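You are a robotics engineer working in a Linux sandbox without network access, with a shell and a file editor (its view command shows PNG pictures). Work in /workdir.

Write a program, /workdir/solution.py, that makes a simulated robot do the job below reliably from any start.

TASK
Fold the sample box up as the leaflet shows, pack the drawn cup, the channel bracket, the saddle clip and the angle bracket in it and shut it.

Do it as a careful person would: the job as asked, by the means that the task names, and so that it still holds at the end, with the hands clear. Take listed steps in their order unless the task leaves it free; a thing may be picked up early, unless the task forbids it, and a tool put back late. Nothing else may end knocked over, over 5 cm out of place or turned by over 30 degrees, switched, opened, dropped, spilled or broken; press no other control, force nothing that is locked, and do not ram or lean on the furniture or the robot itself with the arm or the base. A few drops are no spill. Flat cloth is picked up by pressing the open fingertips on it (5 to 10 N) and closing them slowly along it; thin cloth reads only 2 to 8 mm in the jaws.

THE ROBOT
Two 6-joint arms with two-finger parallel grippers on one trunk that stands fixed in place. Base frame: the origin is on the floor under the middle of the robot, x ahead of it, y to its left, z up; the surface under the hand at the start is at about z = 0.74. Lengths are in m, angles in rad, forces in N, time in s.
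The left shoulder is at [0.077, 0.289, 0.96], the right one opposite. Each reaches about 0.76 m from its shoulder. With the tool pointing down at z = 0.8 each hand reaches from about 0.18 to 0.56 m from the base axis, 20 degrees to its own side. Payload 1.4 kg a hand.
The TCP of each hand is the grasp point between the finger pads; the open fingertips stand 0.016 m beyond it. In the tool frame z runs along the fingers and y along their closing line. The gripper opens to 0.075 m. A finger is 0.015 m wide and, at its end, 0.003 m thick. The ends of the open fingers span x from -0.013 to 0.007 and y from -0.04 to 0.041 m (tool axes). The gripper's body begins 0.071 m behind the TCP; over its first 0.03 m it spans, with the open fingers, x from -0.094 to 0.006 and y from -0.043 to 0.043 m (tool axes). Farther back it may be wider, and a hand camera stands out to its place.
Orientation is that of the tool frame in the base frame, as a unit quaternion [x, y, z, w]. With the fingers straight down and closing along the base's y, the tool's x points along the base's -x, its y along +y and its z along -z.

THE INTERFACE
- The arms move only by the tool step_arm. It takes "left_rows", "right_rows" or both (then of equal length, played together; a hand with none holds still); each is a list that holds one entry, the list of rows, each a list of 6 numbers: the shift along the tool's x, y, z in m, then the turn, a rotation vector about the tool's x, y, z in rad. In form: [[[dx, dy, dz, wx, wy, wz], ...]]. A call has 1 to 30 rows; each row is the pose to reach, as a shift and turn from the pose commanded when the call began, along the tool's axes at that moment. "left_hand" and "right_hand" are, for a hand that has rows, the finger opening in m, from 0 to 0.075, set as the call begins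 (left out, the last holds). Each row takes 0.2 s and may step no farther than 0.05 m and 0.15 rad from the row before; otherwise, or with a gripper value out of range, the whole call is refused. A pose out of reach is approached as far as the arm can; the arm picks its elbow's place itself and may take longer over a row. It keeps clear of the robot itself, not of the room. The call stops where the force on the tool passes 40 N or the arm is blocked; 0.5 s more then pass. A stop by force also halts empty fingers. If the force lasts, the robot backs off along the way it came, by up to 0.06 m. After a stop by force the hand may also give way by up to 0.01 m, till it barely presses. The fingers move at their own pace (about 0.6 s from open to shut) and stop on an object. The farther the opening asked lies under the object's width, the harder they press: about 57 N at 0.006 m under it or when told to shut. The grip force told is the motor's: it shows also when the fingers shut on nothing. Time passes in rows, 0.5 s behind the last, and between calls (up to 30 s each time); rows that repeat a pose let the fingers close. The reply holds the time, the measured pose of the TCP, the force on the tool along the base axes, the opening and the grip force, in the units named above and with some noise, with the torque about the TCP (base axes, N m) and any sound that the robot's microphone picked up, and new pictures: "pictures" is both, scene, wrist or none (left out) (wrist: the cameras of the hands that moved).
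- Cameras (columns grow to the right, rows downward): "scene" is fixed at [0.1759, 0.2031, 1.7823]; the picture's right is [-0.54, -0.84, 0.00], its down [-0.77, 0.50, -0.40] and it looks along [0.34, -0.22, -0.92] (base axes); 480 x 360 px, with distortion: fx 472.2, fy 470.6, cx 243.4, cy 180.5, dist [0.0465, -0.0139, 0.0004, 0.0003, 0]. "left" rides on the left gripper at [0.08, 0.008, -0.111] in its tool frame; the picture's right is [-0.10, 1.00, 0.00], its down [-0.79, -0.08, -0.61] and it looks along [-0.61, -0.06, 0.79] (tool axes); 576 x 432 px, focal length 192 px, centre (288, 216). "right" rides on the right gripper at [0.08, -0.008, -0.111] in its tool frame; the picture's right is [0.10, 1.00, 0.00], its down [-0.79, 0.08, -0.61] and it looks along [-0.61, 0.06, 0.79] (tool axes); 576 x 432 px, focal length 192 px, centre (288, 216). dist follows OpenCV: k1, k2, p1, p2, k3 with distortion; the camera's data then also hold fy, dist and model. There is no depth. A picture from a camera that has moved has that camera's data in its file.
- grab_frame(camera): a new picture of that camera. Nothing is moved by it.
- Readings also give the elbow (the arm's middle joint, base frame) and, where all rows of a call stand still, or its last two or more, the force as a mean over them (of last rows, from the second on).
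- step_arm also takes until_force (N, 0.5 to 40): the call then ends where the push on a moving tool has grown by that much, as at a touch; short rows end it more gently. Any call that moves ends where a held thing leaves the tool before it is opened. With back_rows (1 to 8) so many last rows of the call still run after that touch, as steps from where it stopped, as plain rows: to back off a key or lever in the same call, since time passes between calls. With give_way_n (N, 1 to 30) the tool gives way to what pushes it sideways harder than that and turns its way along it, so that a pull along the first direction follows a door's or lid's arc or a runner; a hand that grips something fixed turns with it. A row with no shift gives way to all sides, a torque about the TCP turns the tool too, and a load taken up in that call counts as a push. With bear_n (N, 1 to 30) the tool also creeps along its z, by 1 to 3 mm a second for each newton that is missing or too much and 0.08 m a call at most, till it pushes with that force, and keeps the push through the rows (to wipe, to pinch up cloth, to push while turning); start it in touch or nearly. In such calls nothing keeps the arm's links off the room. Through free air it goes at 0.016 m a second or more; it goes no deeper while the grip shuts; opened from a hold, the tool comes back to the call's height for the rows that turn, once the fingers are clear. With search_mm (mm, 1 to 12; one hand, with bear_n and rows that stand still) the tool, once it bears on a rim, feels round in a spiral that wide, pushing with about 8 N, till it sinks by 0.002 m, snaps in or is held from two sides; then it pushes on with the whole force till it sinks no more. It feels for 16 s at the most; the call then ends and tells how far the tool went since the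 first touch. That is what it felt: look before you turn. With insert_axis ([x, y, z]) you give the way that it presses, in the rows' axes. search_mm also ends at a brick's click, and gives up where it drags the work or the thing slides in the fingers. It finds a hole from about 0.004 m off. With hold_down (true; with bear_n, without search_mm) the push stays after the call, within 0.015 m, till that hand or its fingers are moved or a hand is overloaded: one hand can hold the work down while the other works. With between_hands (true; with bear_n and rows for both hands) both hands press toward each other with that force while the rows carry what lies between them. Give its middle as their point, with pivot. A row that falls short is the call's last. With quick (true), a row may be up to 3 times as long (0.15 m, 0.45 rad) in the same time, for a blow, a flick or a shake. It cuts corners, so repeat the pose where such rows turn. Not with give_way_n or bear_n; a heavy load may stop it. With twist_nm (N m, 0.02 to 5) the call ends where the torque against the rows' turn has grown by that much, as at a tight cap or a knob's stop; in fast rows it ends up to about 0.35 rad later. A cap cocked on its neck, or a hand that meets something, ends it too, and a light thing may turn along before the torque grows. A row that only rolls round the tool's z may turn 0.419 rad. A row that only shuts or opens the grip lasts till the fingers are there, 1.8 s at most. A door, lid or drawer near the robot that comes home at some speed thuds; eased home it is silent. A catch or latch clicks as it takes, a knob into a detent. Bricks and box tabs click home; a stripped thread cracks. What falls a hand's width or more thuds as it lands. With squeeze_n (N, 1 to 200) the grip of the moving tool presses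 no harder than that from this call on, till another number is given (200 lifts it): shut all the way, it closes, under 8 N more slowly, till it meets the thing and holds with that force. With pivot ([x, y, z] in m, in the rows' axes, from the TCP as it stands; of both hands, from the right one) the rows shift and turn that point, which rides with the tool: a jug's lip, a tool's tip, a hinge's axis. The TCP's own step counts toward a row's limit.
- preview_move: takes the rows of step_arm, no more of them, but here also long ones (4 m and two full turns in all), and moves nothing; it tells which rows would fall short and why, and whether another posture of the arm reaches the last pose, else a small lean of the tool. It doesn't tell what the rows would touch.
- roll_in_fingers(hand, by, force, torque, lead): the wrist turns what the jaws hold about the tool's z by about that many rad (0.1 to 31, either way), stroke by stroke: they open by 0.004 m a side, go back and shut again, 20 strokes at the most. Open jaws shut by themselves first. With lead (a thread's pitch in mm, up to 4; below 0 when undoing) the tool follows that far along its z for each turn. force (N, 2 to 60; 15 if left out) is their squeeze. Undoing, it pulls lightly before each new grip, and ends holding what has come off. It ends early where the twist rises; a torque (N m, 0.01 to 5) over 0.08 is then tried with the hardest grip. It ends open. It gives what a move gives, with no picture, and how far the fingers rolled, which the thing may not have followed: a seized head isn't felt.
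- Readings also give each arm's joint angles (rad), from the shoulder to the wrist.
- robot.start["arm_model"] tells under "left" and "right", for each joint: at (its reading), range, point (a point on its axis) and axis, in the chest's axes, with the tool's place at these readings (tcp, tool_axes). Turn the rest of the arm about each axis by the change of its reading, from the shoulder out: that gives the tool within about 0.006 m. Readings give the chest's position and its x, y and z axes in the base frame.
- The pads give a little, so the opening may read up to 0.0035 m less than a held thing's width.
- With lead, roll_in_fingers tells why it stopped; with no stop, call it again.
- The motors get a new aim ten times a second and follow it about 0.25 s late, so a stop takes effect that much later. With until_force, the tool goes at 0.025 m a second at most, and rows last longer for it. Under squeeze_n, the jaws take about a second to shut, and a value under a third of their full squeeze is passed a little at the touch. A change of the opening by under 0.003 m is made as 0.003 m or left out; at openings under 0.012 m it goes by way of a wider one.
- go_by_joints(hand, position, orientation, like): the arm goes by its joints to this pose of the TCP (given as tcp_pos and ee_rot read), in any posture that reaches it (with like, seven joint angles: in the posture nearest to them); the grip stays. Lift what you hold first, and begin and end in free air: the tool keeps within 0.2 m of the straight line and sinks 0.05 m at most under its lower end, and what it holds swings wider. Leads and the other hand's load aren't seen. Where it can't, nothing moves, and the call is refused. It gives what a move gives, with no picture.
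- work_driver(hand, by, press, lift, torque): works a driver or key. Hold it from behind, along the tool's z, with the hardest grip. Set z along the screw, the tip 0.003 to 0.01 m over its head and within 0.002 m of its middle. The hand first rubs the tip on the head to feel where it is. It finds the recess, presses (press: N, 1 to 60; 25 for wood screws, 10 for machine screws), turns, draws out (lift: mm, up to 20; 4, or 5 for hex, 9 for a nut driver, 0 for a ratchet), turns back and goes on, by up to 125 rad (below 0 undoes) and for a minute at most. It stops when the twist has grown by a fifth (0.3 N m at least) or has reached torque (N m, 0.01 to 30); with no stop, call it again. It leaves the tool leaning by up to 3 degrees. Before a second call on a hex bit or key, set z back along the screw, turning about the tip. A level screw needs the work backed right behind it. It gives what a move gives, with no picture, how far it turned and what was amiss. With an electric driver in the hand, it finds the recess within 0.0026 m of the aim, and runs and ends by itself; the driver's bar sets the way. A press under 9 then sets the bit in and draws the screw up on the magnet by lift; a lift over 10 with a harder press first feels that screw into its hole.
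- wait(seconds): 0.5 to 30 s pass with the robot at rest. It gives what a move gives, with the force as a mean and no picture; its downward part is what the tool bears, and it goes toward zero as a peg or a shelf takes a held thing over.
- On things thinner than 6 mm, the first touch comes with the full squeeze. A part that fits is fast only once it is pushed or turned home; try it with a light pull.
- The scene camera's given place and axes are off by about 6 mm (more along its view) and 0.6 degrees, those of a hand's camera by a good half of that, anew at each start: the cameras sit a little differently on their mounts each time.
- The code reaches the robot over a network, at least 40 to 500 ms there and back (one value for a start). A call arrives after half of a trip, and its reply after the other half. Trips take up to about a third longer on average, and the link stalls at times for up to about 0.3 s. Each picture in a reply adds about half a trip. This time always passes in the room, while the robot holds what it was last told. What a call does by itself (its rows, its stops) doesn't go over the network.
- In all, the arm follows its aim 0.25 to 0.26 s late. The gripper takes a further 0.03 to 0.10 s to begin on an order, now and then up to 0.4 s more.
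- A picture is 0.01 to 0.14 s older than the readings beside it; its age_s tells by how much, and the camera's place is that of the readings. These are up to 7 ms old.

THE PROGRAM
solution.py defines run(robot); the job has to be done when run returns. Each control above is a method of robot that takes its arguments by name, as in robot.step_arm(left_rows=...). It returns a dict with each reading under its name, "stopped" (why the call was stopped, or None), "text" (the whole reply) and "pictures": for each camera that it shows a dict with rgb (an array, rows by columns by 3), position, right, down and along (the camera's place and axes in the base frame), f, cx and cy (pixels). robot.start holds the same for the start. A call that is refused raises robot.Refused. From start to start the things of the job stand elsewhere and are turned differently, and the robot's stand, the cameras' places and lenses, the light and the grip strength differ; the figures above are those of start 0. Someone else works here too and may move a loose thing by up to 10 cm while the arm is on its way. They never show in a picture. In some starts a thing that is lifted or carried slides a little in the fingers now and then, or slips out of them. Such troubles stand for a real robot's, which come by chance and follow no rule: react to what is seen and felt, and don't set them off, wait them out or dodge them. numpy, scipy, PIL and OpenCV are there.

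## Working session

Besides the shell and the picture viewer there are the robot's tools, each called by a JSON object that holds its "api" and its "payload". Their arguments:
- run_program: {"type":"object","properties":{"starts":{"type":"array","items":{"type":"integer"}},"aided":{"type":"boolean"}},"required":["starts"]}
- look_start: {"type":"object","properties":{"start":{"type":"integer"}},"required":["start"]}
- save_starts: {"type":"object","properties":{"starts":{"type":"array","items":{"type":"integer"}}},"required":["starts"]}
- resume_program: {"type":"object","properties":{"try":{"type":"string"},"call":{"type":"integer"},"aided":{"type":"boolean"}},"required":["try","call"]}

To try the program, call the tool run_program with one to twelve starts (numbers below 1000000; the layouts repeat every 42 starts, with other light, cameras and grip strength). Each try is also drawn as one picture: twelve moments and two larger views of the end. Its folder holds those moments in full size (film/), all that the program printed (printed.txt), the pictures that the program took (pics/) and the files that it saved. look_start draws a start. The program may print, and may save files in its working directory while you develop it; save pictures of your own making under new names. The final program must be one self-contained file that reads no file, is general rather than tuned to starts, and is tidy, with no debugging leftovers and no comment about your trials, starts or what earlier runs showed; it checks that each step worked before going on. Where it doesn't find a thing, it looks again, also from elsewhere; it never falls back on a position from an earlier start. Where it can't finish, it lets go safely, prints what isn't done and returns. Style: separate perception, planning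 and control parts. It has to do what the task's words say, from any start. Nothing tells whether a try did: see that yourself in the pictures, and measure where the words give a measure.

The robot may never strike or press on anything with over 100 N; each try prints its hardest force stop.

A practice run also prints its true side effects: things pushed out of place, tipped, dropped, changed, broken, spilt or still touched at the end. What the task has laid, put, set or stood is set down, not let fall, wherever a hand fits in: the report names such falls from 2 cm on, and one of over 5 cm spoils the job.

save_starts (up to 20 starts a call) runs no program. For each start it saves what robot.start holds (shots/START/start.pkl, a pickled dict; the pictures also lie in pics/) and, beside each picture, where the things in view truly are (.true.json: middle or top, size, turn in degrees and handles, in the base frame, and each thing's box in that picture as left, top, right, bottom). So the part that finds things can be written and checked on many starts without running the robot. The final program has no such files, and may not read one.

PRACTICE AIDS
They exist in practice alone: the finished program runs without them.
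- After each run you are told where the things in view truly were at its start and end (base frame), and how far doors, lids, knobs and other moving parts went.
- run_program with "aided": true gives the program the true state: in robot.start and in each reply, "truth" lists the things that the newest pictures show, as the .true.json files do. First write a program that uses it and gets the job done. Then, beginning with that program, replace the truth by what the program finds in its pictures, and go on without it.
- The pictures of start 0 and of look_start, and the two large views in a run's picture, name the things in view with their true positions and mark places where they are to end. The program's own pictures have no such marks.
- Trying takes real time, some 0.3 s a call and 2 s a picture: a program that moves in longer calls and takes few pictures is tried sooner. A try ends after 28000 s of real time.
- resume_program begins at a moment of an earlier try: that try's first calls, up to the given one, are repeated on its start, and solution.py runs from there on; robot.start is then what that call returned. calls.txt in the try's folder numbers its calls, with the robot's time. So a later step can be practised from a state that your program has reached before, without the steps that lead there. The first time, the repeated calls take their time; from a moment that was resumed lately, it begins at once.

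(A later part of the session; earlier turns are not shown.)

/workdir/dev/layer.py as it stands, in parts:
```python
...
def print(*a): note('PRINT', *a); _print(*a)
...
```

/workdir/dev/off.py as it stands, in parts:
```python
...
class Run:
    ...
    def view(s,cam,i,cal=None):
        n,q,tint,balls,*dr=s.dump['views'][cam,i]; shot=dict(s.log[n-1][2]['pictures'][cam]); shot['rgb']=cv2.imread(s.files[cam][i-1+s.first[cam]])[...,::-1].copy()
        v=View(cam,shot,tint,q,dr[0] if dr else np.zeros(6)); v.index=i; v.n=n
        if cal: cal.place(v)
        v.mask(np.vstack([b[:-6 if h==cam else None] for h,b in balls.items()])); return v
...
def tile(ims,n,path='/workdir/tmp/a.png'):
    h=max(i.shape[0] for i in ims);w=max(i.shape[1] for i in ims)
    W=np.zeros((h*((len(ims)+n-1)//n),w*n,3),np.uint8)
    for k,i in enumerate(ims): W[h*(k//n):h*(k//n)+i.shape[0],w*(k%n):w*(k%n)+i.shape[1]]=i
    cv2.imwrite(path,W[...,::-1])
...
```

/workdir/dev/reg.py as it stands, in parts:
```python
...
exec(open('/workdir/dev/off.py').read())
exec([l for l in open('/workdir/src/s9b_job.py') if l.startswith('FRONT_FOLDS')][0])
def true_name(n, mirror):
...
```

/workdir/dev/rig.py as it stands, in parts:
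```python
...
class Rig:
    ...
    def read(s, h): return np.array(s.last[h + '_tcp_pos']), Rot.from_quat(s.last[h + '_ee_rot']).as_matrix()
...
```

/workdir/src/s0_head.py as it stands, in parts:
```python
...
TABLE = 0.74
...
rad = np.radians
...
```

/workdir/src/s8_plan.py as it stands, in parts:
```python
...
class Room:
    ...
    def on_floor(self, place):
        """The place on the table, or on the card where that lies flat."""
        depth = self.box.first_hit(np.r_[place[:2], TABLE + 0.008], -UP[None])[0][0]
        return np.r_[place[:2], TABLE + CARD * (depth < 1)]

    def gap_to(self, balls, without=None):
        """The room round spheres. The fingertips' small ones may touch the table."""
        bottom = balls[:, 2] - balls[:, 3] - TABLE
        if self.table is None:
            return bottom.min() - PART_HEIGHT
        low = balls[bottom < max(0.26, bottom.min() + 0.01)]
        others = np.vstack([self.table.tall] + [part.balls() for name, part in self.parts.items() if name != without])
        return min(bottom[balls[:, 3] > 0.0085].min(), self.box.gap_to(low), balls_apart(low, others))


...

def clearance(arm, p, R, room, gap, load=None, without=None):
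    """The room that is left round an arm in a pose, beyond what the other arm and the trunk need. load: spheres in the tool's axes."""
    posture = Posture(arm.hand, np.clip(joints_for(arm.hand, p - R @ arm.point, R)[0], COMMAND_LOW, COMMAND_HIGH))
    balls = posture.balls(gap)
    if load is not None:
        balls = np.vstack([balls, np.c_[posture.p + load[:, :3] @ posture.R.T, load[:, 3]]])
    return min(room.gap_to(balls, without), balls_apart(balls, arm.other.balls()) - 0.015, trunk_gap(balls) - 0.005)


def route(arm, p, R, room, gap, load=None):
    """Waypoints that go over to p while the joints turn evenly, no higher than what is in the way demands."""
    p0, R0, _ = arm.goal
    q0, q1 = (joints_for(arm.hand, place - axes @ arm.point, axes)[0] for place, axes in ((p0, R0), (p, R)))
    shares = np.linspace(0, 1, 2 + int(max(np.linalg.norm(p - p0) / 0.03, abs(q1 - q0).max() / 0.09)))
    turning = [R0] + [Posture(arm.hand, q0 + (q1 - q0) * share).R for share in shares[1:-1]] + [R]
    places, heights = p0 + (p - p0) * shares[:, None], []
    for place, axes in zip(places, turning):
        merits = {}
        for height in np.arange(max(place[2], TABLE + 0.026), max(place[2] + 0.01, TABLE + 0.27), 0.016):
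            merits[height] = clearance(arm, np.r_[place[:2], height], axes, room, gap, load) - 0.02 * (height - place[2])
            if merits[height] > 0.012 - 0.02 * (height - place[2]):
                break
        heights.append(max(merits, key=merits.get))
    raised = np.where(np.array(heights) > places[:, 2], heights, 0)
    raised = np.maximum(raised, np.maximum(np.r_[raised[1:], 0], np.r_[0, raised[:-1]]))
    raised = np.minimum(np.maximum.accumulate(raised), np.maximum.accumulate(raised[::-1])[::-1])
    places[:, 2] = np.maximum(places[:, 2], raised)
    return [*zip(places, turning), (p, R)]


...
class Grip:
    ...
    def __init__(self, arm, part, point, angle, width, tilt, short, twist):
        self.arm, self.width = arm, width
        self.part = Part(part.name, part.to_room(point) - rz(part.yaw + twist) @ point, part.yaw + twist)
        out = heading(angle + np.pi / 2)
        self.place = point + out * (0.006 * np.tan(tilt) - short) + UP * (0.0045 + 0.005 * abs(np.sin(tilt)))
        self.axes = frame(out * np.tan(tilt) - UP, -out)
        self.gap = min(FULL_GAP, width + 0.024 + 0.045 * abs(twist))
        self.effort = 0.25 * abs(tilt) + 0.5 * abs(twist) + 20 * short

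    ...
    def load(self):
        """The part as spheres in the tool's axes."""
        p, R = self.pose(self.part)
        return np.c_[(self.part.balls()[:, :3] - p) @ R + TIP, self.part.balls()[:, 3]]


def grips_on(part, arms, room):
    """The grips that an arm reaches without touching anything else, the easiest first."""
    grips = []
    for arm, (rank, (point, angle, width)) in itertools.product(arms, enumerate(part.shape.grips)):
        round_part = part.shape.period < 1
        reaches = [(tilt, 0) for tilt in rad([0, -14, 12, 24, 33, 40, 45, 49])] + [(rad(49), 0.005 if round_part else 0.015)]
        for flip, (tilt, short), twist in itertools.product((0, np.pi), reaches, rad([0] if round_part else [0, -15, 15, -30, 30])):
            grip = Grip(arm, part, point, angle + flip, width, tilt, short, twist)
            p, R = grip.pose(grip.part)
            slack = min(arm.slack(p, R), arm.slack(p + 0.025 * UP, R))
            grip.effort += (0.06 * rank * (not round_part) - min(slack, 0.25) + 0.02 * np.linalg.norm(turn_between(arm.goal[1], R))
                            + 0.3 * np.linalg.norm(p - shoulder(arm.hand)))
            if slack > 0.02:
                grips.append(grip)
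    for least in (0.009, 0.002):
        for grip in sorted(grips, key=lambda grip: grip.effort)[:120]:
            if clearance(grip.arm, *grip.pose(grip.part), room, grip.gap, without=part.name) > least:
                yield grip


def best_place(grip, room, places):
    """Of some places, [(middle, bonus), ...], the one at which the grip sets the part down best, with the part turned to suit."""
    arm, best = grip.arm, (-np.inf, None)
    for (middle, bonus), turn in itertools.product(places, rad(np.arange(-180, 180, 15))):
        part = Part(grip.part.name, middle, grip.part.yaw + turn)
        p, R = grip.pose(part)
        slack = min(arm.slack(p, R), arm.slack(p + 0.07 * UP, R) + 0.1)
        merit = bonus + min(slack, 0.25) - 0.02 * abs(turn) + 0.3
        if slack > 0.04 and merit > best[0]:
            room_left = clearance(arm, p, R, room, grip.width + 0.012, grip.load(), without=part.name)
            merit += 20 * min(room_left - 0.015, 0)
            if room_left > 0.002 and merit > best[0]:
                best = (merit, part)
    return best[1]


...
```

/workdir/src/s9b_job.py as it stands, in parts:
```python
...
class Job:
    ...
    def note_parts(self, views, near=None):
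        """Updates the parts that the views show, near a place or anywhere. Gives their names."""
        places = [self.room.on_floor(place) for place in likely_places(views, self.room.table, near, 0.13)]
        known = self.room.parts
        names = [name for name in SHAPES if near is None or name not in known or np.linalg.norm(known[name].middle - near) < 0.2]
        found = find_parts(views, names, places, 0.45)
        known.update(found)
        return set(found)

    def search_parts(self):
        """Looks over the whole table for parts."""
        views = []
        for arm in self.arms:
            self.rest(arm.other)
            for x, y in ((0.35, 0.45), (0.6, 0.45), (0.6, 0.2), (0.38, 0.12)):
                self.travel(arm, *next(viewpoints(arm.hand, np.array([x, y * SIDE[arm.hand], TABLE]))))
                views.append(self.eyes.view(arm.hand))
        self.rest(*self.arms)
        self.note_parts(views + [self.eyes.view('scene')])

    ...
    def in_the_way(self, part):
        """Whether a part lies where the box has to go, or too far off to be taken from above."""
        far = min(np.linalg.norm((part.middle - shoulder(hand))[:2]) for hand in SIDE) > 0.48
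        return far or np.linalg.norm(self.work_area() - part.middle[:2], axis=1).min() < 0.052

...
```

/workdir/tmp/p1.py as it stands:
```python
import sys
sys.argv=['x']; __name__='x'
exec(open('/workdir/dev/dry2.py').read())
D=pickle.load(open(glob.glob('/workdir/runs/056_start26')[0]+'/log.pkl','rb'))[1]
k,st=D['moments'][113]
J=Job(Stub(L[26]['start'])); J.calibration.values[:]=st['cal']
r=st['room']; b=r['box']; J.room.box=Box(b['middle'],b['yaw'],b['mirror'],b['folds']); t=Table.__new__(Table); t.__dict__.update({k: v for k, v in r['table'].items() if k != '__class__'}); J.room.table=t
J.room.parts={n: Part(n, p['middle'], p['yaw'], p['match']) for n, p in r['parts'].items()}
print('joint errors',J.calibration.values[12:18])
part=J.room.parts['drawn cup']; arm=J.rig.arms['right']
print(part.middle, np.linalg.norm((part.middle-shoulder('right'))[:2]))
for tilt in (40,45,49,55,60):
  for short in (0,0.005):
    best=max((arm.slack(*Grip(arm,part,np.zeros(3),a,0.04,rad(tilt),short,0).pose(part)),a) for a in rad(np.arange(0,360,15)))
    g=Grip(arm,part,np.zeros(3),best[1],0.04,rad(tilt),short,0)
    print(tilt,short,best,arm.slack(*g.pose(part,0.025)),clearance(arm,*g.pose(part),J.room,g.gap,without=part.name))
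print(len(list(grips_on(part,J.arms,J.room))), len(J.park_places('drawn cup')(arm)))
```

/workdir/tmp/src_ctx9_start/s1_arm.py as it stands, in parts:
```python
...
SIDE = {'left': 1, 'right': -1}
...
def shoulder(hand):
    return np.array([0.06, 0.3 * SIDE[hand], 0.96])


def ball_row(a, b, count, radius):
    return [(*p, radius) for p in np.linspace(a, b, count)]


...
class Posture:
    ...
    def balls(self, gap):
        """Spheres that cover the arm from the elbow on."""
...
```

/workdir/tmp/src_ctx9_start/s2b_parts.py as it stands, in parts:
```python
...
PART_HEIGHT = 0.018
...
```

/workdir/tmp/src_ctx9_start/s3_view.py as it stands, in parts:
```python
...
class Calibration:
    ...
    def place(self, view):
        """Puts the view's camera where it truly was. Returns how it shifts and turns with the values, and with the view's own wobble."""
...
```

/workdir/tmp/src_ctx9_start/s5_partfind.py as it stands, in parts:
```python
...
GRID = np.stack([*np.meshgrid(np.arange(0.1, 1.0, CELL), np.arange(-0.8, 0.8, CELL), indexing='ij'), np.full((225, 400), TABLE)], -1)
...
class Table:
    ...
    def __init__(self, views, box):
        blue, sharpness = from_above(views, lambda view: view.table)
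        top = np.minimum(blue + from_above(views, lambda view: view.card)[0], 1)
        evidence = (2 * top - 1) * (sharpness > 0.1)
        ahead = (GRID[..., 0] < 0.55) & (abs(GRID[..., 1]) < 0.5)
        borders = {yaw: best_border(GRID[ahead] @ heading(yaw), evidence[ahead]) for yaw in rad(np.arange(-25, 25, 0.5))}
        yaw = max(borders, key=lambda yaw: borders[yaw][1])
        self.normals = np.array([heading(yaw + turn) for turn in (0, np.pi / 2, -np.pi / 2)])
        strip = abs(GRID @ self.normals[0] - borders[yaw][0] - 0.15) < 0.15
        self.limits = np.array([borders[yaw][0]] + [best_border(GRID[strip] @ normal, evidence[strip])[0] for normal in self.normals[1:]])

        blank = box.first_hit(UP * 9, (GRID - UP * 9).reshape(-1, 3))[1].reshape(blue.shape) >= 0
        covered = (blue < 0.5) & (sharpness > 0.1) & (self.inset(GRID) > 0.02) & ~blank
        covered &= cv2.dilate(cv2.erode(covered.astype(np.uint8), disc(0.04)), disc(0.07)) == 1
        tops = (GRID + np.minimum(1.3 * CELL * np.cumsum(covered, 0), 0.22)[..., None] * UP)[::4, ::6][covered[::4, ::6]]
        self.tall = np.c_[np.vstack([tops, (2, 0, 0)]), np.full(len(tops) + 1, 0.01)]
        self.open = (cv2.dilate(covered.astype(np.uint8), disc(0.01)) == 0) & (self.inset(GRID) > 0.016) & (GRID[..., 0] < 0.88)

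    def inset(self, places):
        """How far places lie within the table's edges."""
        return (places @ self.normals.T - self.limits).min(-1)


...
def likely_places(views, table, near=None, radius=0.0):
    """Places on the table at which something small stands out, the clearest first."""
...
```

View /workdir/tmp/a.png

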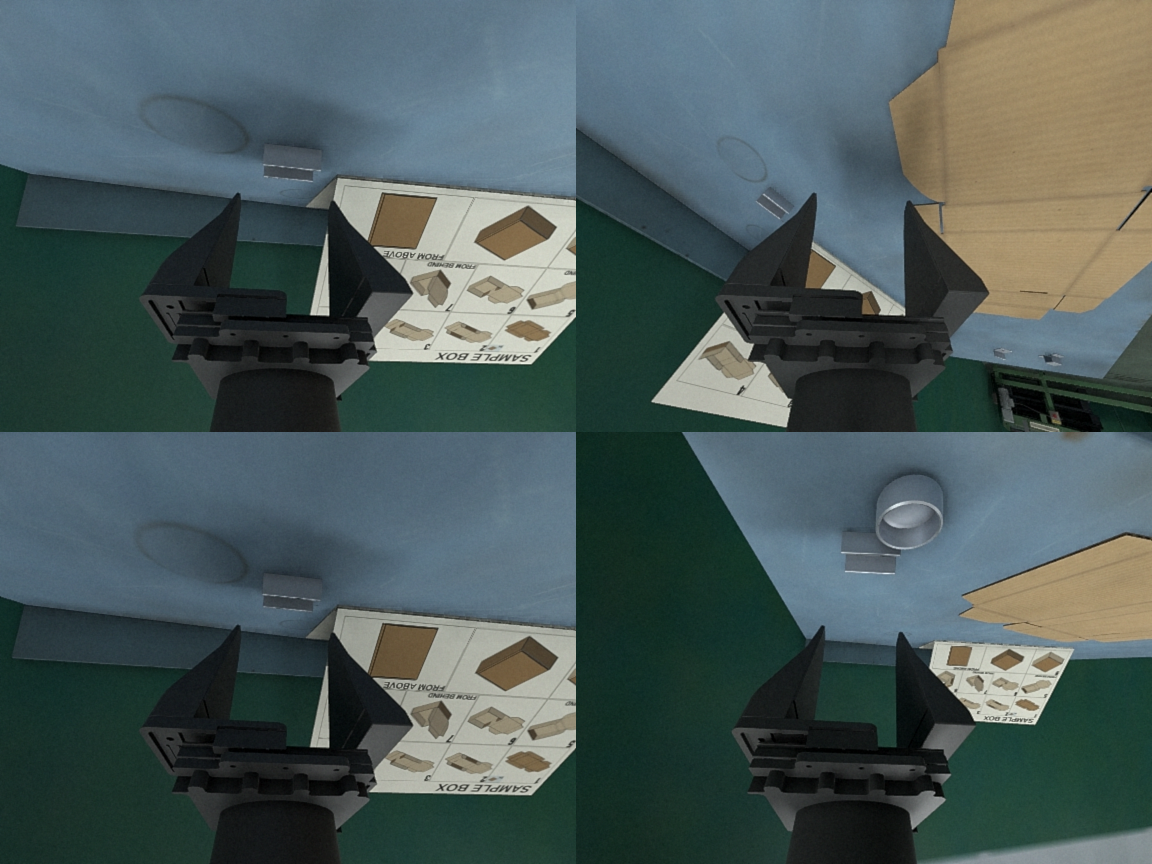

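```bash
cd /workdir; python3 - <<'P'
exec(open('/workdir/dev/off.py').read())
r=Run('056_start8'); last=None
for i,(n,kw,rep) in enumerate(r.log[:160]):
    for t in rep.get('truth') or []:
        if t['name']=='drawn cup' and (last is None or np.linalg.norm(np.array(t['centre'])-last)>0.008): last=np.array(t['centre']); print(i+1,last,t.get('tilt'),np.array(rep.get('right_tcp_pos',[0])))
L=pickle.load(open('/workdir/tmp/layouts.pkl','rb')); out=[]
for s in range(42):
    for n,(c,y) in L[s]['parts'].items(): out.append((round(min(np.linalg.norm((np.array(c)-shoulder(h))[:2]) for h in SIDE),3),s,n[:3],np.round(c[:2],2).tolist(),round(y)))
out.sort(); print(*out[-12:],sep='\n'); print(*out[:8],sep='\n'); print('y',sorted(round(abs(o[3][1]),2) for o in out)[-8:],'x',sorted(o[3][0] for o in out)[:8])
P
python3 - <<'P'
exec(open('/workdir/dev/off.py').read())
r=Run('056_start21'); ims=[r.view('scene',1).rgb,r.view('scene',2).rgb,r.view('left',1).rgb,r.view('left',12).rgb]; tile(ims,2)
P
```

```text
1 [ 0.56 -0.31  0.75] 0 [ 0.3  -0.42  0.93]
103 [ 0.55 -0.31  0.76] 1 [ 0.55 -0.32  0.76]
104 [ 0.43 -0.46  0.77] 1 [ 0.43 -0.46  0.77]
107 [ 0.43 -0.46  0.76] 1 [ 0.43 -0.46  0.76]
109 [ 0.43 -0.46  0.75] 0 [ 0.43 -0.46  0.75]
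146 [ 0.3  -0.5   0.75] 0 [ 0.33 -0.52  0.77]
(np.float64(0.585), 0, 'ang', [0.64, 0.26], -145)
(np.float64(0.587), 38, 'sad', [0.64, 0.35], -63)
(np.float64(0.588), 14, 'ang', [0.65, 0.26], -119)
(np.float64(0.592), 26, 'sad', [0.65, 0.36], 42)
(np.float64(0.592), 36, 'ang', [0.65, 0.33], -11)
(np.float64(0.643), 8, 'cha', [0.7, -0.28], 11)
(np.float64(0.645), 41, 'cha', [0.7, -0.27], -51)
(np.float64(0.648), 23, 'sad', [0.71, 0.31], -62)
(np.float64(0.652), 16, 'ang', [0.71, 0.21], 105)
(np.float64(0.654), 18, 'dra', [0.65, -0.02], -57)
(np.float64(0.692), 26, 'dra', [0.75, -0.25], 161)
(np.float64(0.703), 16, 'cha', [0.76, -0.23], 162)
(np.float64(0.18), 11, 'sad', [0.24, 0.32], -31)
(np.float64(0.189), 31, 'sad', [0.25, 0.3], 111)
(np.float64(0.19), 27, 'cha', [0.24, -0.24], 36)
(np.float64(0.191), 3, 'cha', [0.25, -0.31], 7)
(np.float64(0.193), 28, 'sad', [0.25, 0.3], -2)
(np.float64(0.207), 21, 'ang', [0.2, 0.46], 139)
(np.float64(0.212), 29, 'dra', [0.27, -0.33], 32)
(np.float64(0.218), 27, 'dra', [0.28, -0.32], -113)
y [0.46, 0.46, 0.48, 0.49, 0.5, 0.52, 0.57, 0.6] x [0.2, 0.24, 0.24, 0.25, 0.25, 0.25, 0.25, 0.27]
```

View /workdir/tmp/a.png

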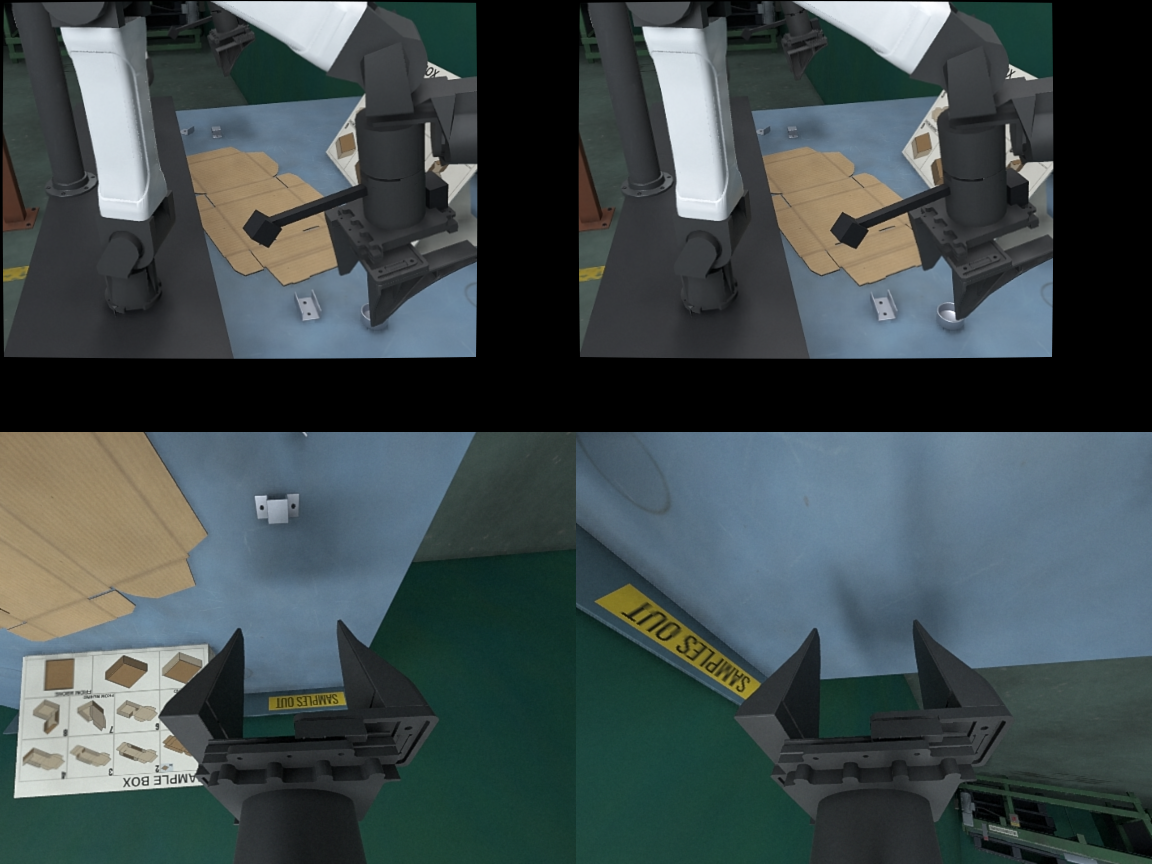

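```bash
cd /workdir; python3 - <<'P'
def sub(path,old,new,n=1):
    s=open(path).read(); assert s.count(old)>=1,(path,old); open(path,'w').write(s.replace(old,new) if n==0 else s.replace(old,new,n))
PL='src/s8_plan.py'; J='src/s9b_job.py'; PF='src/s5_partfind.py'
sub(PF,"& (self.inset(GRID) > 0.016) & (GRID[..., 0] < 0.88)","& (self.inset(GRID) > 0.008) & (from_shoulder(GRID) < 0.76)")
sub('src/s1_arm.py','''def ball_row(''','''def from_shoulder(places):
    """How far places lie out from the nearer shoulder."""
    return np.hypot(places[..., 0] - shoulder('left')[0], abs(places[..., 1]) - shoulder('left')[1])


def ball_row(''')
sub(J,"""        far = min(np.linalg.norm((part.middle - shoulder(hand))[:2]) for hand in SIDE) > 0.48
        return far or np""","""        return from_shoulder(part.middle) > 0.48 or np""")
sub(J,"""        places = [self.room.on_floor(place) for place in likely_places(views, self.room.table, near, 0.13)]
""","""        places = [self.room.on_floor(place) for place in likely_places(views, self.room.table, near, 0.13) + ([] if near is None else [near])]
""")
sub(J,"((0.35, 0.45), (0.6, 0.45), (0.6, 0.2), (0.38, 0.12))","((0.26, 0.5), (0.45, 0.55), (0.62, 0.4), (0.6, 0.15), (0.3, 0.15))")
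sub(PL,'''    def gap_to(self, balls, without=None):
        """The room round spheres. The fingertips' small ones may touch the table."""''','''    def gap_to(self, balls, without=None, floor=0.0):
        """The room round spheres, with the table taken higher by floor. The fingertips' small ones may touch it."""''')
sub(PL,"min(bottom[balls[:, 3] > 0.0085].min(), ","min(bottom[balls[:, 3] > 0.0085].min() - floor, ")
sub(PL,"load=None, without=None):\n","load=None, without=None, floor=0.0):\n")
sub(PL,"room.gap_to(balls, without)","room.gap_to(balls, without, floor)")
sub(PL,"np.arange(max(place[2], TABLE + 0.026), max(place[2] + 0.01, TABLE + 0.27), 0.016)","np.arange(max(place[2], TABLE + 0.036), max(place[2] + 0.01, TABLE + 0.27), 0.012)")
sub(PL,"room, gap, load) - 0.02 * (height - place[2])\n            if merits[height] > 0.012 -","room, gap, load, floor=PART_HEIGHT) - 0.02 * (height - place[2])\n            if merits[height] > 0.014 -")
sub(PL,"UP * (0.0045 + 0.005 * abs(np.sin(tilt)))","UP * np.interp(abs(tilt), rad([0, 49, 53]), (0.0045, 0.0085, 0.012))")
sub(PL,"+ [(rad(49), 0.005 if round_part else 0.015)]","+ [(tilt, 0.006 if round_part else 0.015) for tilt in rad([49, 53])]")
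sub(PL,"for least in (0.009, 0.002):","for least in (0.009, 0.002, -0.005):")
sub(PL,"if room_left > 0.002 and merit","if room_left > -0.005 and merit")
P
python3 tmp/p1.py | tail -1; python3 dev/dry2.py 2 16 26 8 41 23 18 2>&1 | cut -c1-300; sh mk.sh - 055 7
```

```text
1 10
16 edge 0.28 t74 calls 39 looks 6 cpu 9 sadl0/0 angl45/0 char49/30
26 edge 0.33 t100 calls 52 looks 8 cpu 15 angl0/0 char12/0 sadl45/0 drar49/0
8 edge 0.24 t85 calls 47 looks 8 cpu 12 angl0/0 sadl0/0 drar0/0 char40/0
41 edge 0.29 t67 calls 36 looks 6 cpu 11 angl24/0 drar24/0 char45/-15
23 edge 0.24 t74 calls 38 looks 6 cpu 10 angl0/0 char33/0 sadl45/0
18 edge 0.28 t72 calls 39 looks 6 cpu 12 char0/0 angl24/0 drar45/0
resume 055_start40 call 606
```

{"api": "resume_program", "payload": {"try": "055_start40", "call": 606, "aided": true}}

```text
start 40: the program ran to its end; ended at 1297 s after 122 calls; force stops 0; side effects: none; picture: runs/057_start40/film.png
truly, at the start (base frame, m): sample box middle [0.407, -0.031, 0.741], turned -6.0 degrees; drawn cup middle [0.383, -0.358, 0.749], turned 87.0 degrees; sample box inside top [0.407, -0.029, 0.743], turned -6.0 degrees; channel bracket middle [0.32, -0.323, 0.749], turned 113.0 degrees; saddle clip middle [0.374, 0.359, 0.749], turned -81.0 degrees; angle bracket middle [0.492, 0.403, 0.749], turned 139.0 degrees; sample box left front ear middle [0.284, -0.126, 0.741], turned to -0.0 degrees (shut 90.0, open 0.0); sample box front wall middle [0.395, -0.137, 0.741], turned to -0.0 degrees (shut 90.0, open 0.0); sample box left side middle [0.295, -0.019, 0.741], turned to 0.0 degrees (shut 90.0, open 0.0); sample box wall top middle [0.392, -0.166, 0.741], turned to -0.0 degrees (shut 90.0, open 0.0); sample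 box inner wall middle [0.389, -0.194, 0.741], turned to -0.0 degrees (shut 90.0, open 0.0); sample box left back ear middle [0.307, 0.087, 0.741], turned to 0.0 degrees (shut 90.0, open 0.0); sample box left lid wing middle [0.328, 0.191, 0.741], turned to 0.0 degrees (shut 90.0, open 0.0); sample box right front ear middle [0.507, -0.149, 0.741], turned to -0.0 degrees (shut 90.0, open 0.0); sample box back wall middle [0.418, 0.076, 0.741], turned to -0.0 degrees (shut 90.0, open 0.0); sample box right side middle [0.518, -0.042, 0.741], turned to 0.0 degrees (shut 90.0, open 0.0)
truly, at the end (base frame, m): sample box middle [0.377, -0.027, 0.742], turned -2.0 degrees; drawn cup middle [0.449, -0.422, 0.749], turned 88.0 degrees; sample box inside top [0.377, -0.026, 0.743], turned -2.0 degrees; channel bracket middle [0.349, -0.459, 0.749], turned 111.0 degrees; saddle clip middle [0.374, 0.359, 0.749], turned -81.0 degrees; angle bracket middle [0.492, 0.403, 0.749], turned 139.0 degrees; sample box lid flap middle [0.385, 0.268, 0.774], turned to 54.3 degrees (shut 90.0, open 0.0); sample box left lid wing middle [0.301, 0.185, 0.769], turned to 90.3 degrees (shut 90.0, open 0.0); sample box lid middle [0.383, 0.181, 0.749], turned to 5.7 degrees (shut 90.0, open 0.0); sample box right lid wing middle [0.462, 0.181, 0.768], turned to 100.0 degrees (shut 90.0, open 0.0); sample box wall top middle [0.375, -0.106, 0.792], turned to 90.7 degrees (shut 90.0, open 0.0); sample box left front ear middle [0.318, -0.104, 0.767], turned to 89.6 degrees (shut 90.0, open 0.0); sample box front wall middle [0.375, -0.109, 0.767], turned to 89.4 degrees (shut 90.0, open 0.0); sample box inner wall middle [0.375, -0.102, 0.767], turned to 88.5 degrees (shut 90.0, open 0.0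); sample box back wall middle [0.38, 0.08, 0.742], turned to -0.3 degrees (shut 90.0, open 0.0); sample box left back ear middle [0.321, 0.054, 0.768], turned to 87.4 degrees (shut 90.0, open 0.0)
truly, parts that move: sample box left front ear turns from 90 (shut) to 0 (open) degrees: -0 at the start, -17.7 to 149.2 on the way, 89.6 at the end; sample box front wall turns from 90 (shut) to 0 (open) degrees: -0 at the start, -0.3 to 91.8 on the way, 89.4 at the end; sample box left side turns from 90 (shut) to 0 (open) degrees: 0 at the start, 0 to 142.6 on the way, 89.2 at the end; sample box wall top turns from 90 (shut) to 0 (open) degrees: -0 at the start, -0.7 to 90.7 on the way, 90.7 at the end; sample box inner wall turns from 90 (shut) to 0 (open) degrees: -0 at the start, -0.1 to 111.2 on the way, 88.5 at the end; sample box left back ear turns from 90 (shut) to 0 (open) degrees: 0 at the start, -17.7 to 151.3 on the way, 87.4 at the end; sample box left lid wing turns from 90 (shut) to 0 (open) degrees: 0 at the start, 0 to 167.1 on the way, 90.3 at the end; sample box right front ear turns from 90 (shut) to 0 (open) degrees: -0 at the start, -24.9 to 141.6 on the way, 89.6 at the end
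Trying to raise the back wall: the box does not look as it should
Trying to raise the back wall: the back wall does not stay raised
```

```bash
cd /workdir; cut -c1-200 runs/057_start40/notes.txt
```

```text
[606 t1044] === 7 raise the back wall
[610 t1053] look r1 q0.90:183 at 392,-151,2 err 4,-0,0 w3 fr=90(90) ri=95(80) in=91(99) fl=63(64) ns=88(89) nfe=86(90) nbe=89(88) nw=94(98) fs=91(89) ffe=86(90) fbe=77(79) fw=102(100)
[610 t1053] slide front
[622 t1068] look r2 q0.91:186 at 383,-19,-0 err 2,-0,0 w1 ri=97(79) in=91(100)
[624 t1071] look r3 q0.85:129 at 385,-18,-0 err 3,0,0 w1 ri=96(79) in=91(100) nw=98
[631 t1083] look l1 q0.96:152 at 381,-21,-0 err 0,-2,0 w0 ri=96(84) ba=-0(-0) li=1(-0) ffe=85(90)
[631 t1083] lift_by_wing
[641 t1107] look l2 q0.74:131 at 375,-22,2 err -3,11,-0 TILT12 w3 ri=96(90) ba=41(-4) li=-25(7) nw=94(93)
[643 t1116] sweep 20
[655 t1139] ease_back 20
[659 t1145] look l3,s1 q0.13:141/0.20:136/0.14:91 at 375,-22,2 err -0,43,1 TILT52 w0 ri=96(90) ba=41 li=-25(-15)
[659 t1145] PRINT Trying to raise the back wall: the box does not look as it should
[659 t1145] let_go
[669 t1178] look r4,s2,l4 q0.17:180/0.60:441/0.61:233 at 368,-75,-1 err -4,1,1 w3 fr=101(89) ri=98(88) ba=31(-0) li=-35(0) fl=56 ns=100(89) nfe=82(90) nbe=80(88) nw=89(93) fs=85(89) fw=114(100)
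[671 t1182] look r5 q0.69:210 at 372,-77,-1 err 0,-1,1 w1 fr=101(89) ri=98(88) ba=28(-0) li=-34(0) ns=94(89) nfe=86(90) nbe=82(88) fw=114(100)
[671 t1182] slide front
[683 t1195] look r6 q0.79:176 at 387,-19,0 err -1,1,-0 w2 fr=90(89) ri=100(87) ba=26(-0) li=-32(0)
[685 t1198] look r7 q0.87:123 at 391,-18,0 err 3,1,-0 w1 ri=98(87) ba=23(-0) li=-29(0) nw=96(93) fs=92(89)
[694 t1212] look l5 q0.79:153 at 387,-20,0 err -0,-1,-0 w1 ri=98(90) ba=3(0) li=-3(-0) fw=115(100)
[694 t1212] lift_by_wing
[705 t1234] look l6,s3 q0.51:150/0.58:201/0.52:151 at 387,-27,0 err -1,-9,-0 TILT8 w2 ri=98(90) ba=38(-4) li=-19(6) ns=89(89) nw=96(90) fs=81(89) fbe=83(79) fw=120
[707 t1253] sweep 20
[719 t1276] ease_back 20
[722 t1282] look l7 q0.88:194 at 386,-23,-0 err 1,-1,0 w1 ri=98(90) ba=3(-2) li=1(6) nbe=87(87) nw=89(90) fs=90(89) fw=119(100)
[722 t1282] PRINT Trying to raise the back wall: the back wall does not stay raised
[722 t1282] let_go
[728 t1297] cpu 40
```

View /workdir/runs/057_start40/film.png

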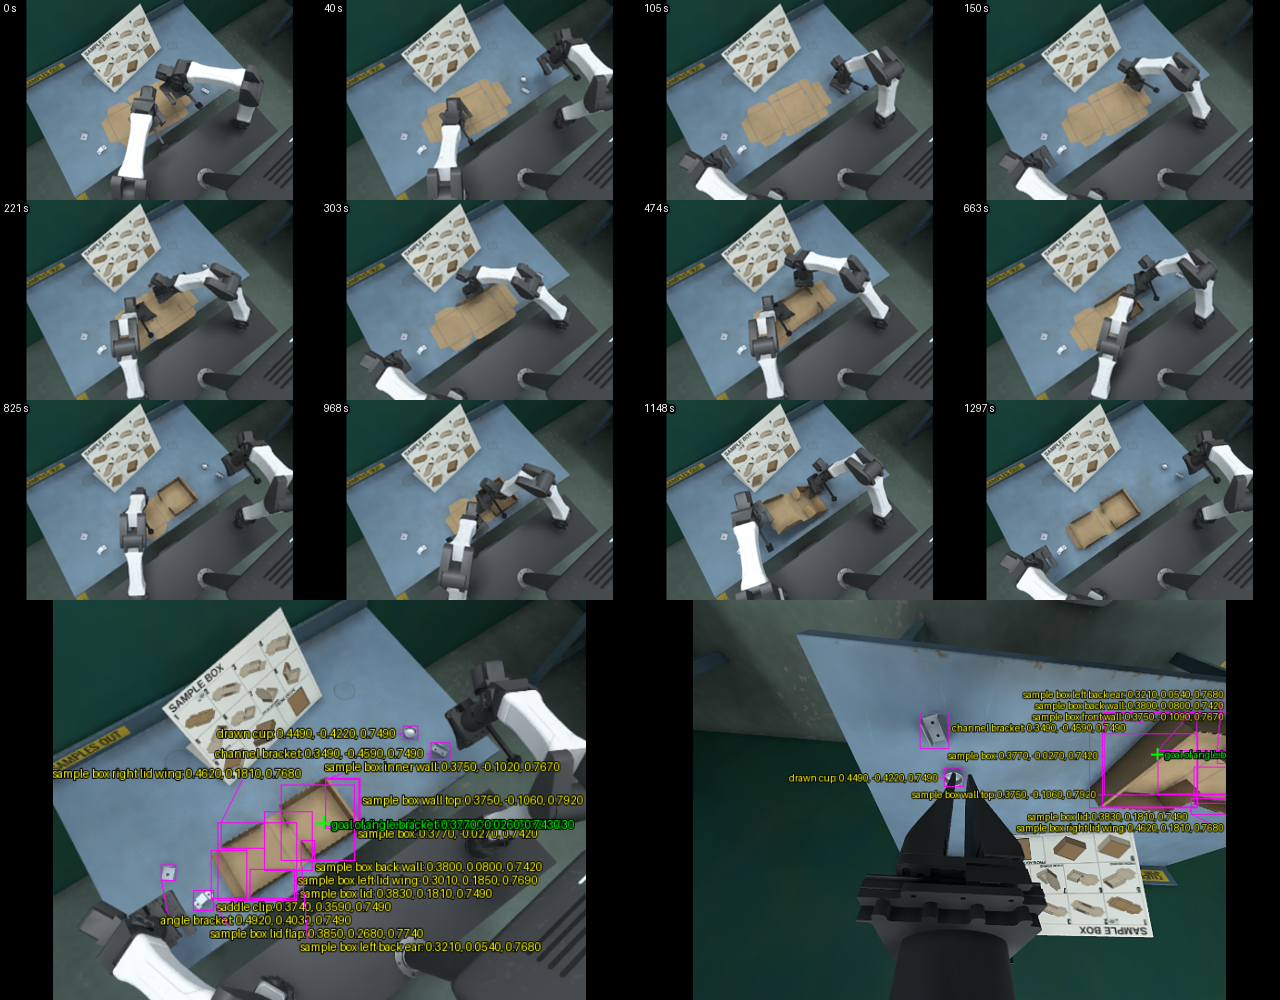

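```bash
cd /workdir; X=1 python3 tmp/lg.py 057 r 625 641 fw wt iw bw lid| cut -c1-140; X=1 python3 tmp/lg.py 057 l 632 655 fw bw lid lw | cut -c1-140; sed -n 130,199p dev/ops.py
```

```text
625 s1 G 33,-77,95 at 31,-76,91 F 0,0,0 ft -2,1,0 g0 rot 0,0,0 ap490 sl0.72 | 90,79,100,0,0
626 s1 G 35,-76,65 at 34,-76,64 F 0,0,0 ft 1,0,1 g0 rot 0,0,0 ap499 sl0.72 | 90,79,100,0,0
627 s1 G 35,-76,65 at 34,-75,65 F 0,0,0 ft -4,-1,1 g0 rot 0,0,0 ap498 sl0.71 | 90,79,100,0,0
628 s10 G 35,-76,55 at 35,-74,51 F 0,5,-20 ft 0,-1,19 g0 rot 0,0,-1 ap501 sl0.72 | 90,82,97,0,0
629 s0 G 35,-76,55 at 35,-73,51 F 0,5,-20 ft 1,-2,19 g0 rot 0,0,-1 ap296 sl0.72 | 90,84,95,0,0
630 s0 G 35,-76,55 at 35,-73,51 F 0,5,-20 ft 0,-2,20 g0 rot 0,0,-1 ap239 sl0.72 | 90,84,95,0,0
632 s0 G 35,-76,55 at 34,-73,51 F 0,5,-20 ft 0,-2,20 g0 rot 0,0,-1 ap223 sl0.72 | 90,84,95,0,0
633 s0 G 35,-76,55 at 34,-73,51 F 0,5,-20 ft 1,-1,18 g0 rot 0,0,-1 ap208 sl0.72 | 90,84,95,0,0
634 s0 G 35,-76,55 at 35,-73,51 F 0,5,-20 ft 0,-2,19 g0 rot 0,0,-1 ap209 sl0.72 | 90,85,94,0,0
635 s0 G 35,-76,55 at 35,-80,37 F 0,5,-20 ft 1,0,17 g0 rot 3,-1,-2 ap109 sl0.77 | 89,90,90,9,15
636 w0 G 35,-76,55 at 36,-79,38 F 0,5,-20 ft 2,0,16 g0 rot 3,-1,-1 ap105 sl0.77 | 89,90,90,10,28
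637 s0 G 35,-76,55 at 35,-76,39 F 0,5,-20 ft 1,0,16 g0 rot 3,-1,-1 ap178 sl0.77 | 89,90,90,1,20
638 s0 G 35,-76,55 at 35,-76,39 F 0,5,-20 ft 1,1,16 g0 rot 3,0,-1 ap175 sl0.77 | 89,90,90,-4,7
639 s0 G 35,-76,55 at 35,-76,39 F 0,5,-20 ft 2,1,18 g0 rot 3,0,-1 ap178 sl0.77 | 89,90,90,-4,7
640 s0 G 35,-76,55 at 35,-76,39 F 0,5,-20 ft 1,1,17 g0 rot 3,0,-1 ap213 sl0.77 | 89,90,90,-4,7
632 s2 G -78,209,70 at -79,212,70 F 0,0,0 ft 0,0,1 g35 rot 0,0,0 ap223 sl0.84 | 90,0,0,98
633 s3 G -78,210,30 at -80,211,30 F 0,0,0 ft 0,1,1 g35 rot 0,0,0 ap208 sl0.80 | 90,0,0,98
634 s7 G -78,210,30 at -80,213,29 F 0,0,0 ft -1,2,3 g2 rot 0,0,0 ap209 sl0.80 | 90,0,0,90
635 s13 G -78,76,132 at -103,126,160 F 0,0,0 ft -7,11,4 g4 rot 5,12,-2 ap109 sl-0.01 | 89,9,15,92
636 w0 G -78,76,132 at -97,114,150 F 0,0,0 ft -5,7,2 g4 rot 4,9,-2 ap105 sl0.06 | 89,10,28,93
637 s6 G -78,154,111 at -89,156,111 F 0,0,0 ft 1,-2,0 g3 rot 2,0,-1 ap178 sl0.51 | 89,1,20,94
638 s3 G -78,154,111 at -83,154,110 F 0,0,0 ft 1,-3,0 g30 rot 1,-1,0 ap175 sl0.53 | 89,-4,7,93
639 s3 G -78,141,195 at -81,141,196 F 0,0,0 ft 0,1,-1 g30 rot 1,0,0 ap178 sl0.19 | 89,-4,7,93
640 s5 G -78,168,176 at -79,167,176 F 0,0,0 ft 1,-3,1 g35 rot 0,0,0 ap213 sl0.33 | 89,-4,7,93
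642 s20 G -33,283,122 at -37,252,139 F 0,0,0 ft 1,0,0 g70 rot -1,5,25 ap262 sl0.67 | 89,-4,7,93
643 s8 G -33,283,122 at -34,282,122 F 0,0,0 ft 0,0,2 g70 rot 0,0,0 ap300 sl0.82 | 89,-4,7,93
644 s6 G -33,277,57 at -35,278,55 F 0,0,0 ft 0,1,2 g70 rot 0,0,0 ap278 sl0.85 | 89,-4,6,93
645 s3 G -33,265,62 at -32,262,62 F 0,-2,0 ft -2,3,-1 g70 rot 1,0,0 ap267 sl0.88 | 89,-4,7,93
646 s5 G -32,247,97 at -31,248,100 F 0,-2,0 ft 0,1,0 g70 rot 0,0,0 ap260 sl0.92 | 89,-4,16,93
647 s5 G -31,223,128 at -31,226,130 F 0,-2,-1 ft 0,3,-1 g71 rot -1,0,0 ap250 sl0.78 | 89,-4,24,93
648 s5 G -29,193,154 at -30,200,156 F 0,-1,1 ft -3,5,0 g70 rot -1,0,0 ap237 sl0.66 | 89,-4,30,93
649 s5 G -28,158,173 at -27,163,175 F 0,-1,0 ft -2,3,0 g70 rot -1,0,0 ap208 sl0.57 | 89,9,37,93
650 s5 G -26,120,185 at -24,120,190 F 0,-1,0 ft -3,2,1 g70 rot 1,-1,0 ap179 sl0.51 | 89,5,37,93
651 s5 G -25,81,190 at -24,93,196 F 0,-1,0 ft -2,5,2 g71 rot -2,-1,0 ap157 sl0.42 | 89,6,46,93
652 s3 G -24,65,189 at -24,84,197 F 0,-1,0 ft -1,4,4 g71 rot -3,-1,0 ap150 sl0.38 | 89,6,51,93
653 s3 G -23,50,186 at -24,78,195 F 0,-1,0 ft -1,6,4 g71 rot -5,-1,0 ap142 sl0.34 | 89,6,56,93
654 s3 G -23,34,182 at -24,57,190 F 0,-1,0 ft -1,5,4 g68 rot -5,-1,1 ap124 sl0.33 | 89,6,72,93
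655 w0 G -23,34,182 at -25,57,190 F 0,-1,0 ft -2,4,4 g68 rot -5,-1,1 ap125 sl0.33 | 89,6,72,93
def slide(g,h,b,t,yaw):
    g.point(h,TIP); R=b.O([0,0,-1],[-1,0,0]); P=b.W(0,-78.2,36)
    g.move({h:[(P+UP*0.05,R)]},gaps={h:0.035},squeeze_n=30)
    g.move({h:[(P,R)]},step=0.015); g.move({h:[(P,R)]},gaps={h:0.0},hold=6)
    Rn=rz(rad(yaw)); P=np.array([*t,0.74])+Rn@[0,-0.0782,0.036]; R=Rn@frame([0,0,-1],[-1,0,0])
    g.move({h:[(P,R)]},step=0.02); g.move({h:[(P,R)]},gaps={h:0.035},hold=2,squeeze_n=200)
    g.move({h:[(P+UP*0.08,R)]},pictures='wrist');g.show(h,'slid',b.B)
    if DRY: g.truth['sample box']['centre']=t; g.truth['sample box']['yaw']=yaw
    b.update()
def lift_lid(g,h,b,fl,top=42):
    c=Crease(b,(0,81.6),(0,1),(-1,0),204.1); g.point(h,TIP)
    def pose(al,r=24,flex=0): return c.at(c.L,al)+c.dir(al+fl-flex)*r/1000,c.R(al+fl-flex-90)
    g.move({h:[pose(0,75)]},gaps={h:0.035},squeeze_n=200)
    g.move({h:[pose(0)]},step=0.015); g.move({h:[pose(0)]},gaps={h:0.0},hold=3);g.show(h,'pinch',b.B)
    g.move({h:[pose(a,flex=max(0,a+fl-112)) for a in np.linspace(0,top,13)]},step=0.02,pictures='wrist');g.show(h,'lifted',b.B)
    dwell(g,4)
    g.move({h:[pose(a,flex=max(0,a+fl-112)) for a in np.linspace(top,top*0.5,6)]},step=0.02)
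    g.move({h:[pose(top*0.5,24,8)]},gaps={h:0.035},hold=2)
    g.move({h:[pose(top*0.5,62,8)]},pictures='wrist');g.show(h,'off',b.B)
def sweep(g,h,b,al0,way,first=True):
    c=Crease(b,(-15,81.6),(0,1),(-1,0),51.1,lean=12); gap=0.07; R=c.R(-5); g.point(h,c.finger(gap,True))
    def tip(al,be):
        if al+be<85: return c.at(51.1,al)+c.dir(al+be)*0.153+c.e*0.002-c.dir(85)*0.016
        return c.at(51.1,al)+c.dir(al+be)*0.137+c.dir(al+be-90)*0.0015
    if first:
        g.move({h:[(tip(al0,0)+c.e*0.02+UP*0.07,R)]},gaps={h:gap},squeeze_n=200)
        g.move({h:[(tip(al0,0)+c.e*0.012,R)]},step=0.015)
    for al,be in way:
        F=c.dir(al+be+90)*1.0-c.dir(al+be)*(2 if al<50 else 0)
        g.move({h:[(tip(al,be),R,F)]},step=0.012,hold=1,pictures='wrist');g.show(h,f'{al},{be}',b.B)
def lift_wing(g,h,b,sx,top=82):
    c=Crease(b,(sx*78,81.6),(0,1),(-1,0),204.1); g.point(h,TIP)
    def pose(al,z=0):
        R=b.R@rx(rad(al)*0.2)@frame([0,0,-1],[0,1,0])
        return c.at(128,al)+c.dir(al+90)*0.028-R[:,2]*z/1000,R
    g.move({h:[pose(0,60)]},gaps={h:0.035},squeeze_n=12)
    g.move({h:[pose(0)]},step=0.015); g.move({h:[pose(0)]},gaps={h:0.0},hold=6);g.show(h,'pinch',b.B)
    g.move({h:[pose(a) for a in np.linspace(0,top,13)]},step=0.02,pictures='wrist');g.show(h,'lifted',b.B)
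    dwell(g,5)
    g.move({h:[pose(a) for a in np.linspace(top,top*0.55,6)]},step=0.02)
    g.move({h:[pose(top*0.55)]},gaps={h:0.03},hold=2,squeeze_n=200)
    g.move({h:[pose(top*0.55,85)]},pictures='both');g.show(h,'off',b.B)
def vpose(b,be,G=70):
    A=np.array([83.6,38.6]); d=np.array([-np.sin(rad(be)),np.cos(rad(be))]); o=np.array([81.6,52.6])+1.5*np.array([d[1],-d[0]])-A
    s=-o@d+np.sqrt((o@d)**2-o@o+G*G); u=(o+s*d)/G
    return b.W(0,*A),b.O([0,-u[1],u[0]],[-1,0,0])
def shut4(g,h,f,b,fl):
    P,R=vpose(b,50); g.move({h:[(g.goal[h][0],R)]})
    g.move({h:[(P+b.V(0,0.012,0.022),R),(P+b.V(0,0.014,0),R),(P+b.V(0,0.002,0),R)]},step=0.015)
    P,R=vpose(b,62);g.move({h:[(P,R,-UP*2)]},turn=0.06,pictures='wrist');g.show(h,'vblock',b.B)
    unhold(g,f,0.15);b.update()
    c=Crease(b,(0,81.6),(0,1),(-1,0),51.1,lean=12); g.point(f,c.finger(0.06,True))
    def pose(be,s,tau,F=(0,0,0),up=0): return c.at(51.1,90,up)+c.dir(90+be)*s/1000+c.dir(be)*0.0015,c.R(tau),b.V(*F)
    g.move({f:[pose(52,138,0,up=45)]},gaps={f:0.06},pictures='wrist');g.show(f,'above',b.B)
    g.move({f:[pose(52,138,0),pose(60,138,0,(0,0,-.5)),pose(66,136,0,(0,0,-1))]},step=0.012,pictures='wrist');g.show(f,'66',b.B)
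    P,R=vpose(b,42)
    for w in ((66,116,0,(0,0.5,-1)),(66,100,0,(0,2,-1.5)),(66,87,0,(0,4,-2)),(71,87,4,(0,4,-2)),(76,87,8,(0,4,-2.5)),(80,87,11,(0,3,-2.5))):
        g.move({f:[pose(*w)],h:[(P,R,b.V(0,-w[3][1]*0.9,0))]},step=0.008,hold=1,pictures='wrist');g.show(f,str(w[:2]),b.B)
    g.pt[f]=c.finger(0.075,True)
    g.move({f:[pose(80,88,8,(0,0,-2.5))],h:[(P,R)]},gaps={f:0.075},hold=2,pictures='wrist');g.show(f,'open',b.B)
    g.move({f:[pose(84,90,0,(0,0,-3)),pose(90,90,-8,(0,0,-4))]},hold=2,pictures='wrist');g.show(f,'flat',b.B)
    g.move({f:[pose(90,92,-8,up=20),pose(90,108,0,up=65)]},step=0.015,pictures='wrist');g.show(f,'up',b.B)
    g.move({h:[(P+b.V(0,0.05,0.05),R),(P+b.V(0,0.1,0.1),R)]},pictures='wrist');g.show(h,'away',b.B)
    g.point(f,TIP);b.update()
    g.move({f:[pose(90,135,15,up=70)]},gaps={f:0.0})
    g.move({f:[pose(90,135,15,(0,0,-3))]},step=0.01,hold=2,pictures='wrist');g.show(f,'down',b.B)
    dwell(g,10)
    g.move({f:[pose(90,135,15,up=70)]},step=0.015,pictures='wrist');g.show(f,'free',b.B)
    dwell(g,30)
    g.move({h:[g.goal[h]],f:[g.goal[f]]},pictures='both');g.show(h,'free',b.B)
```

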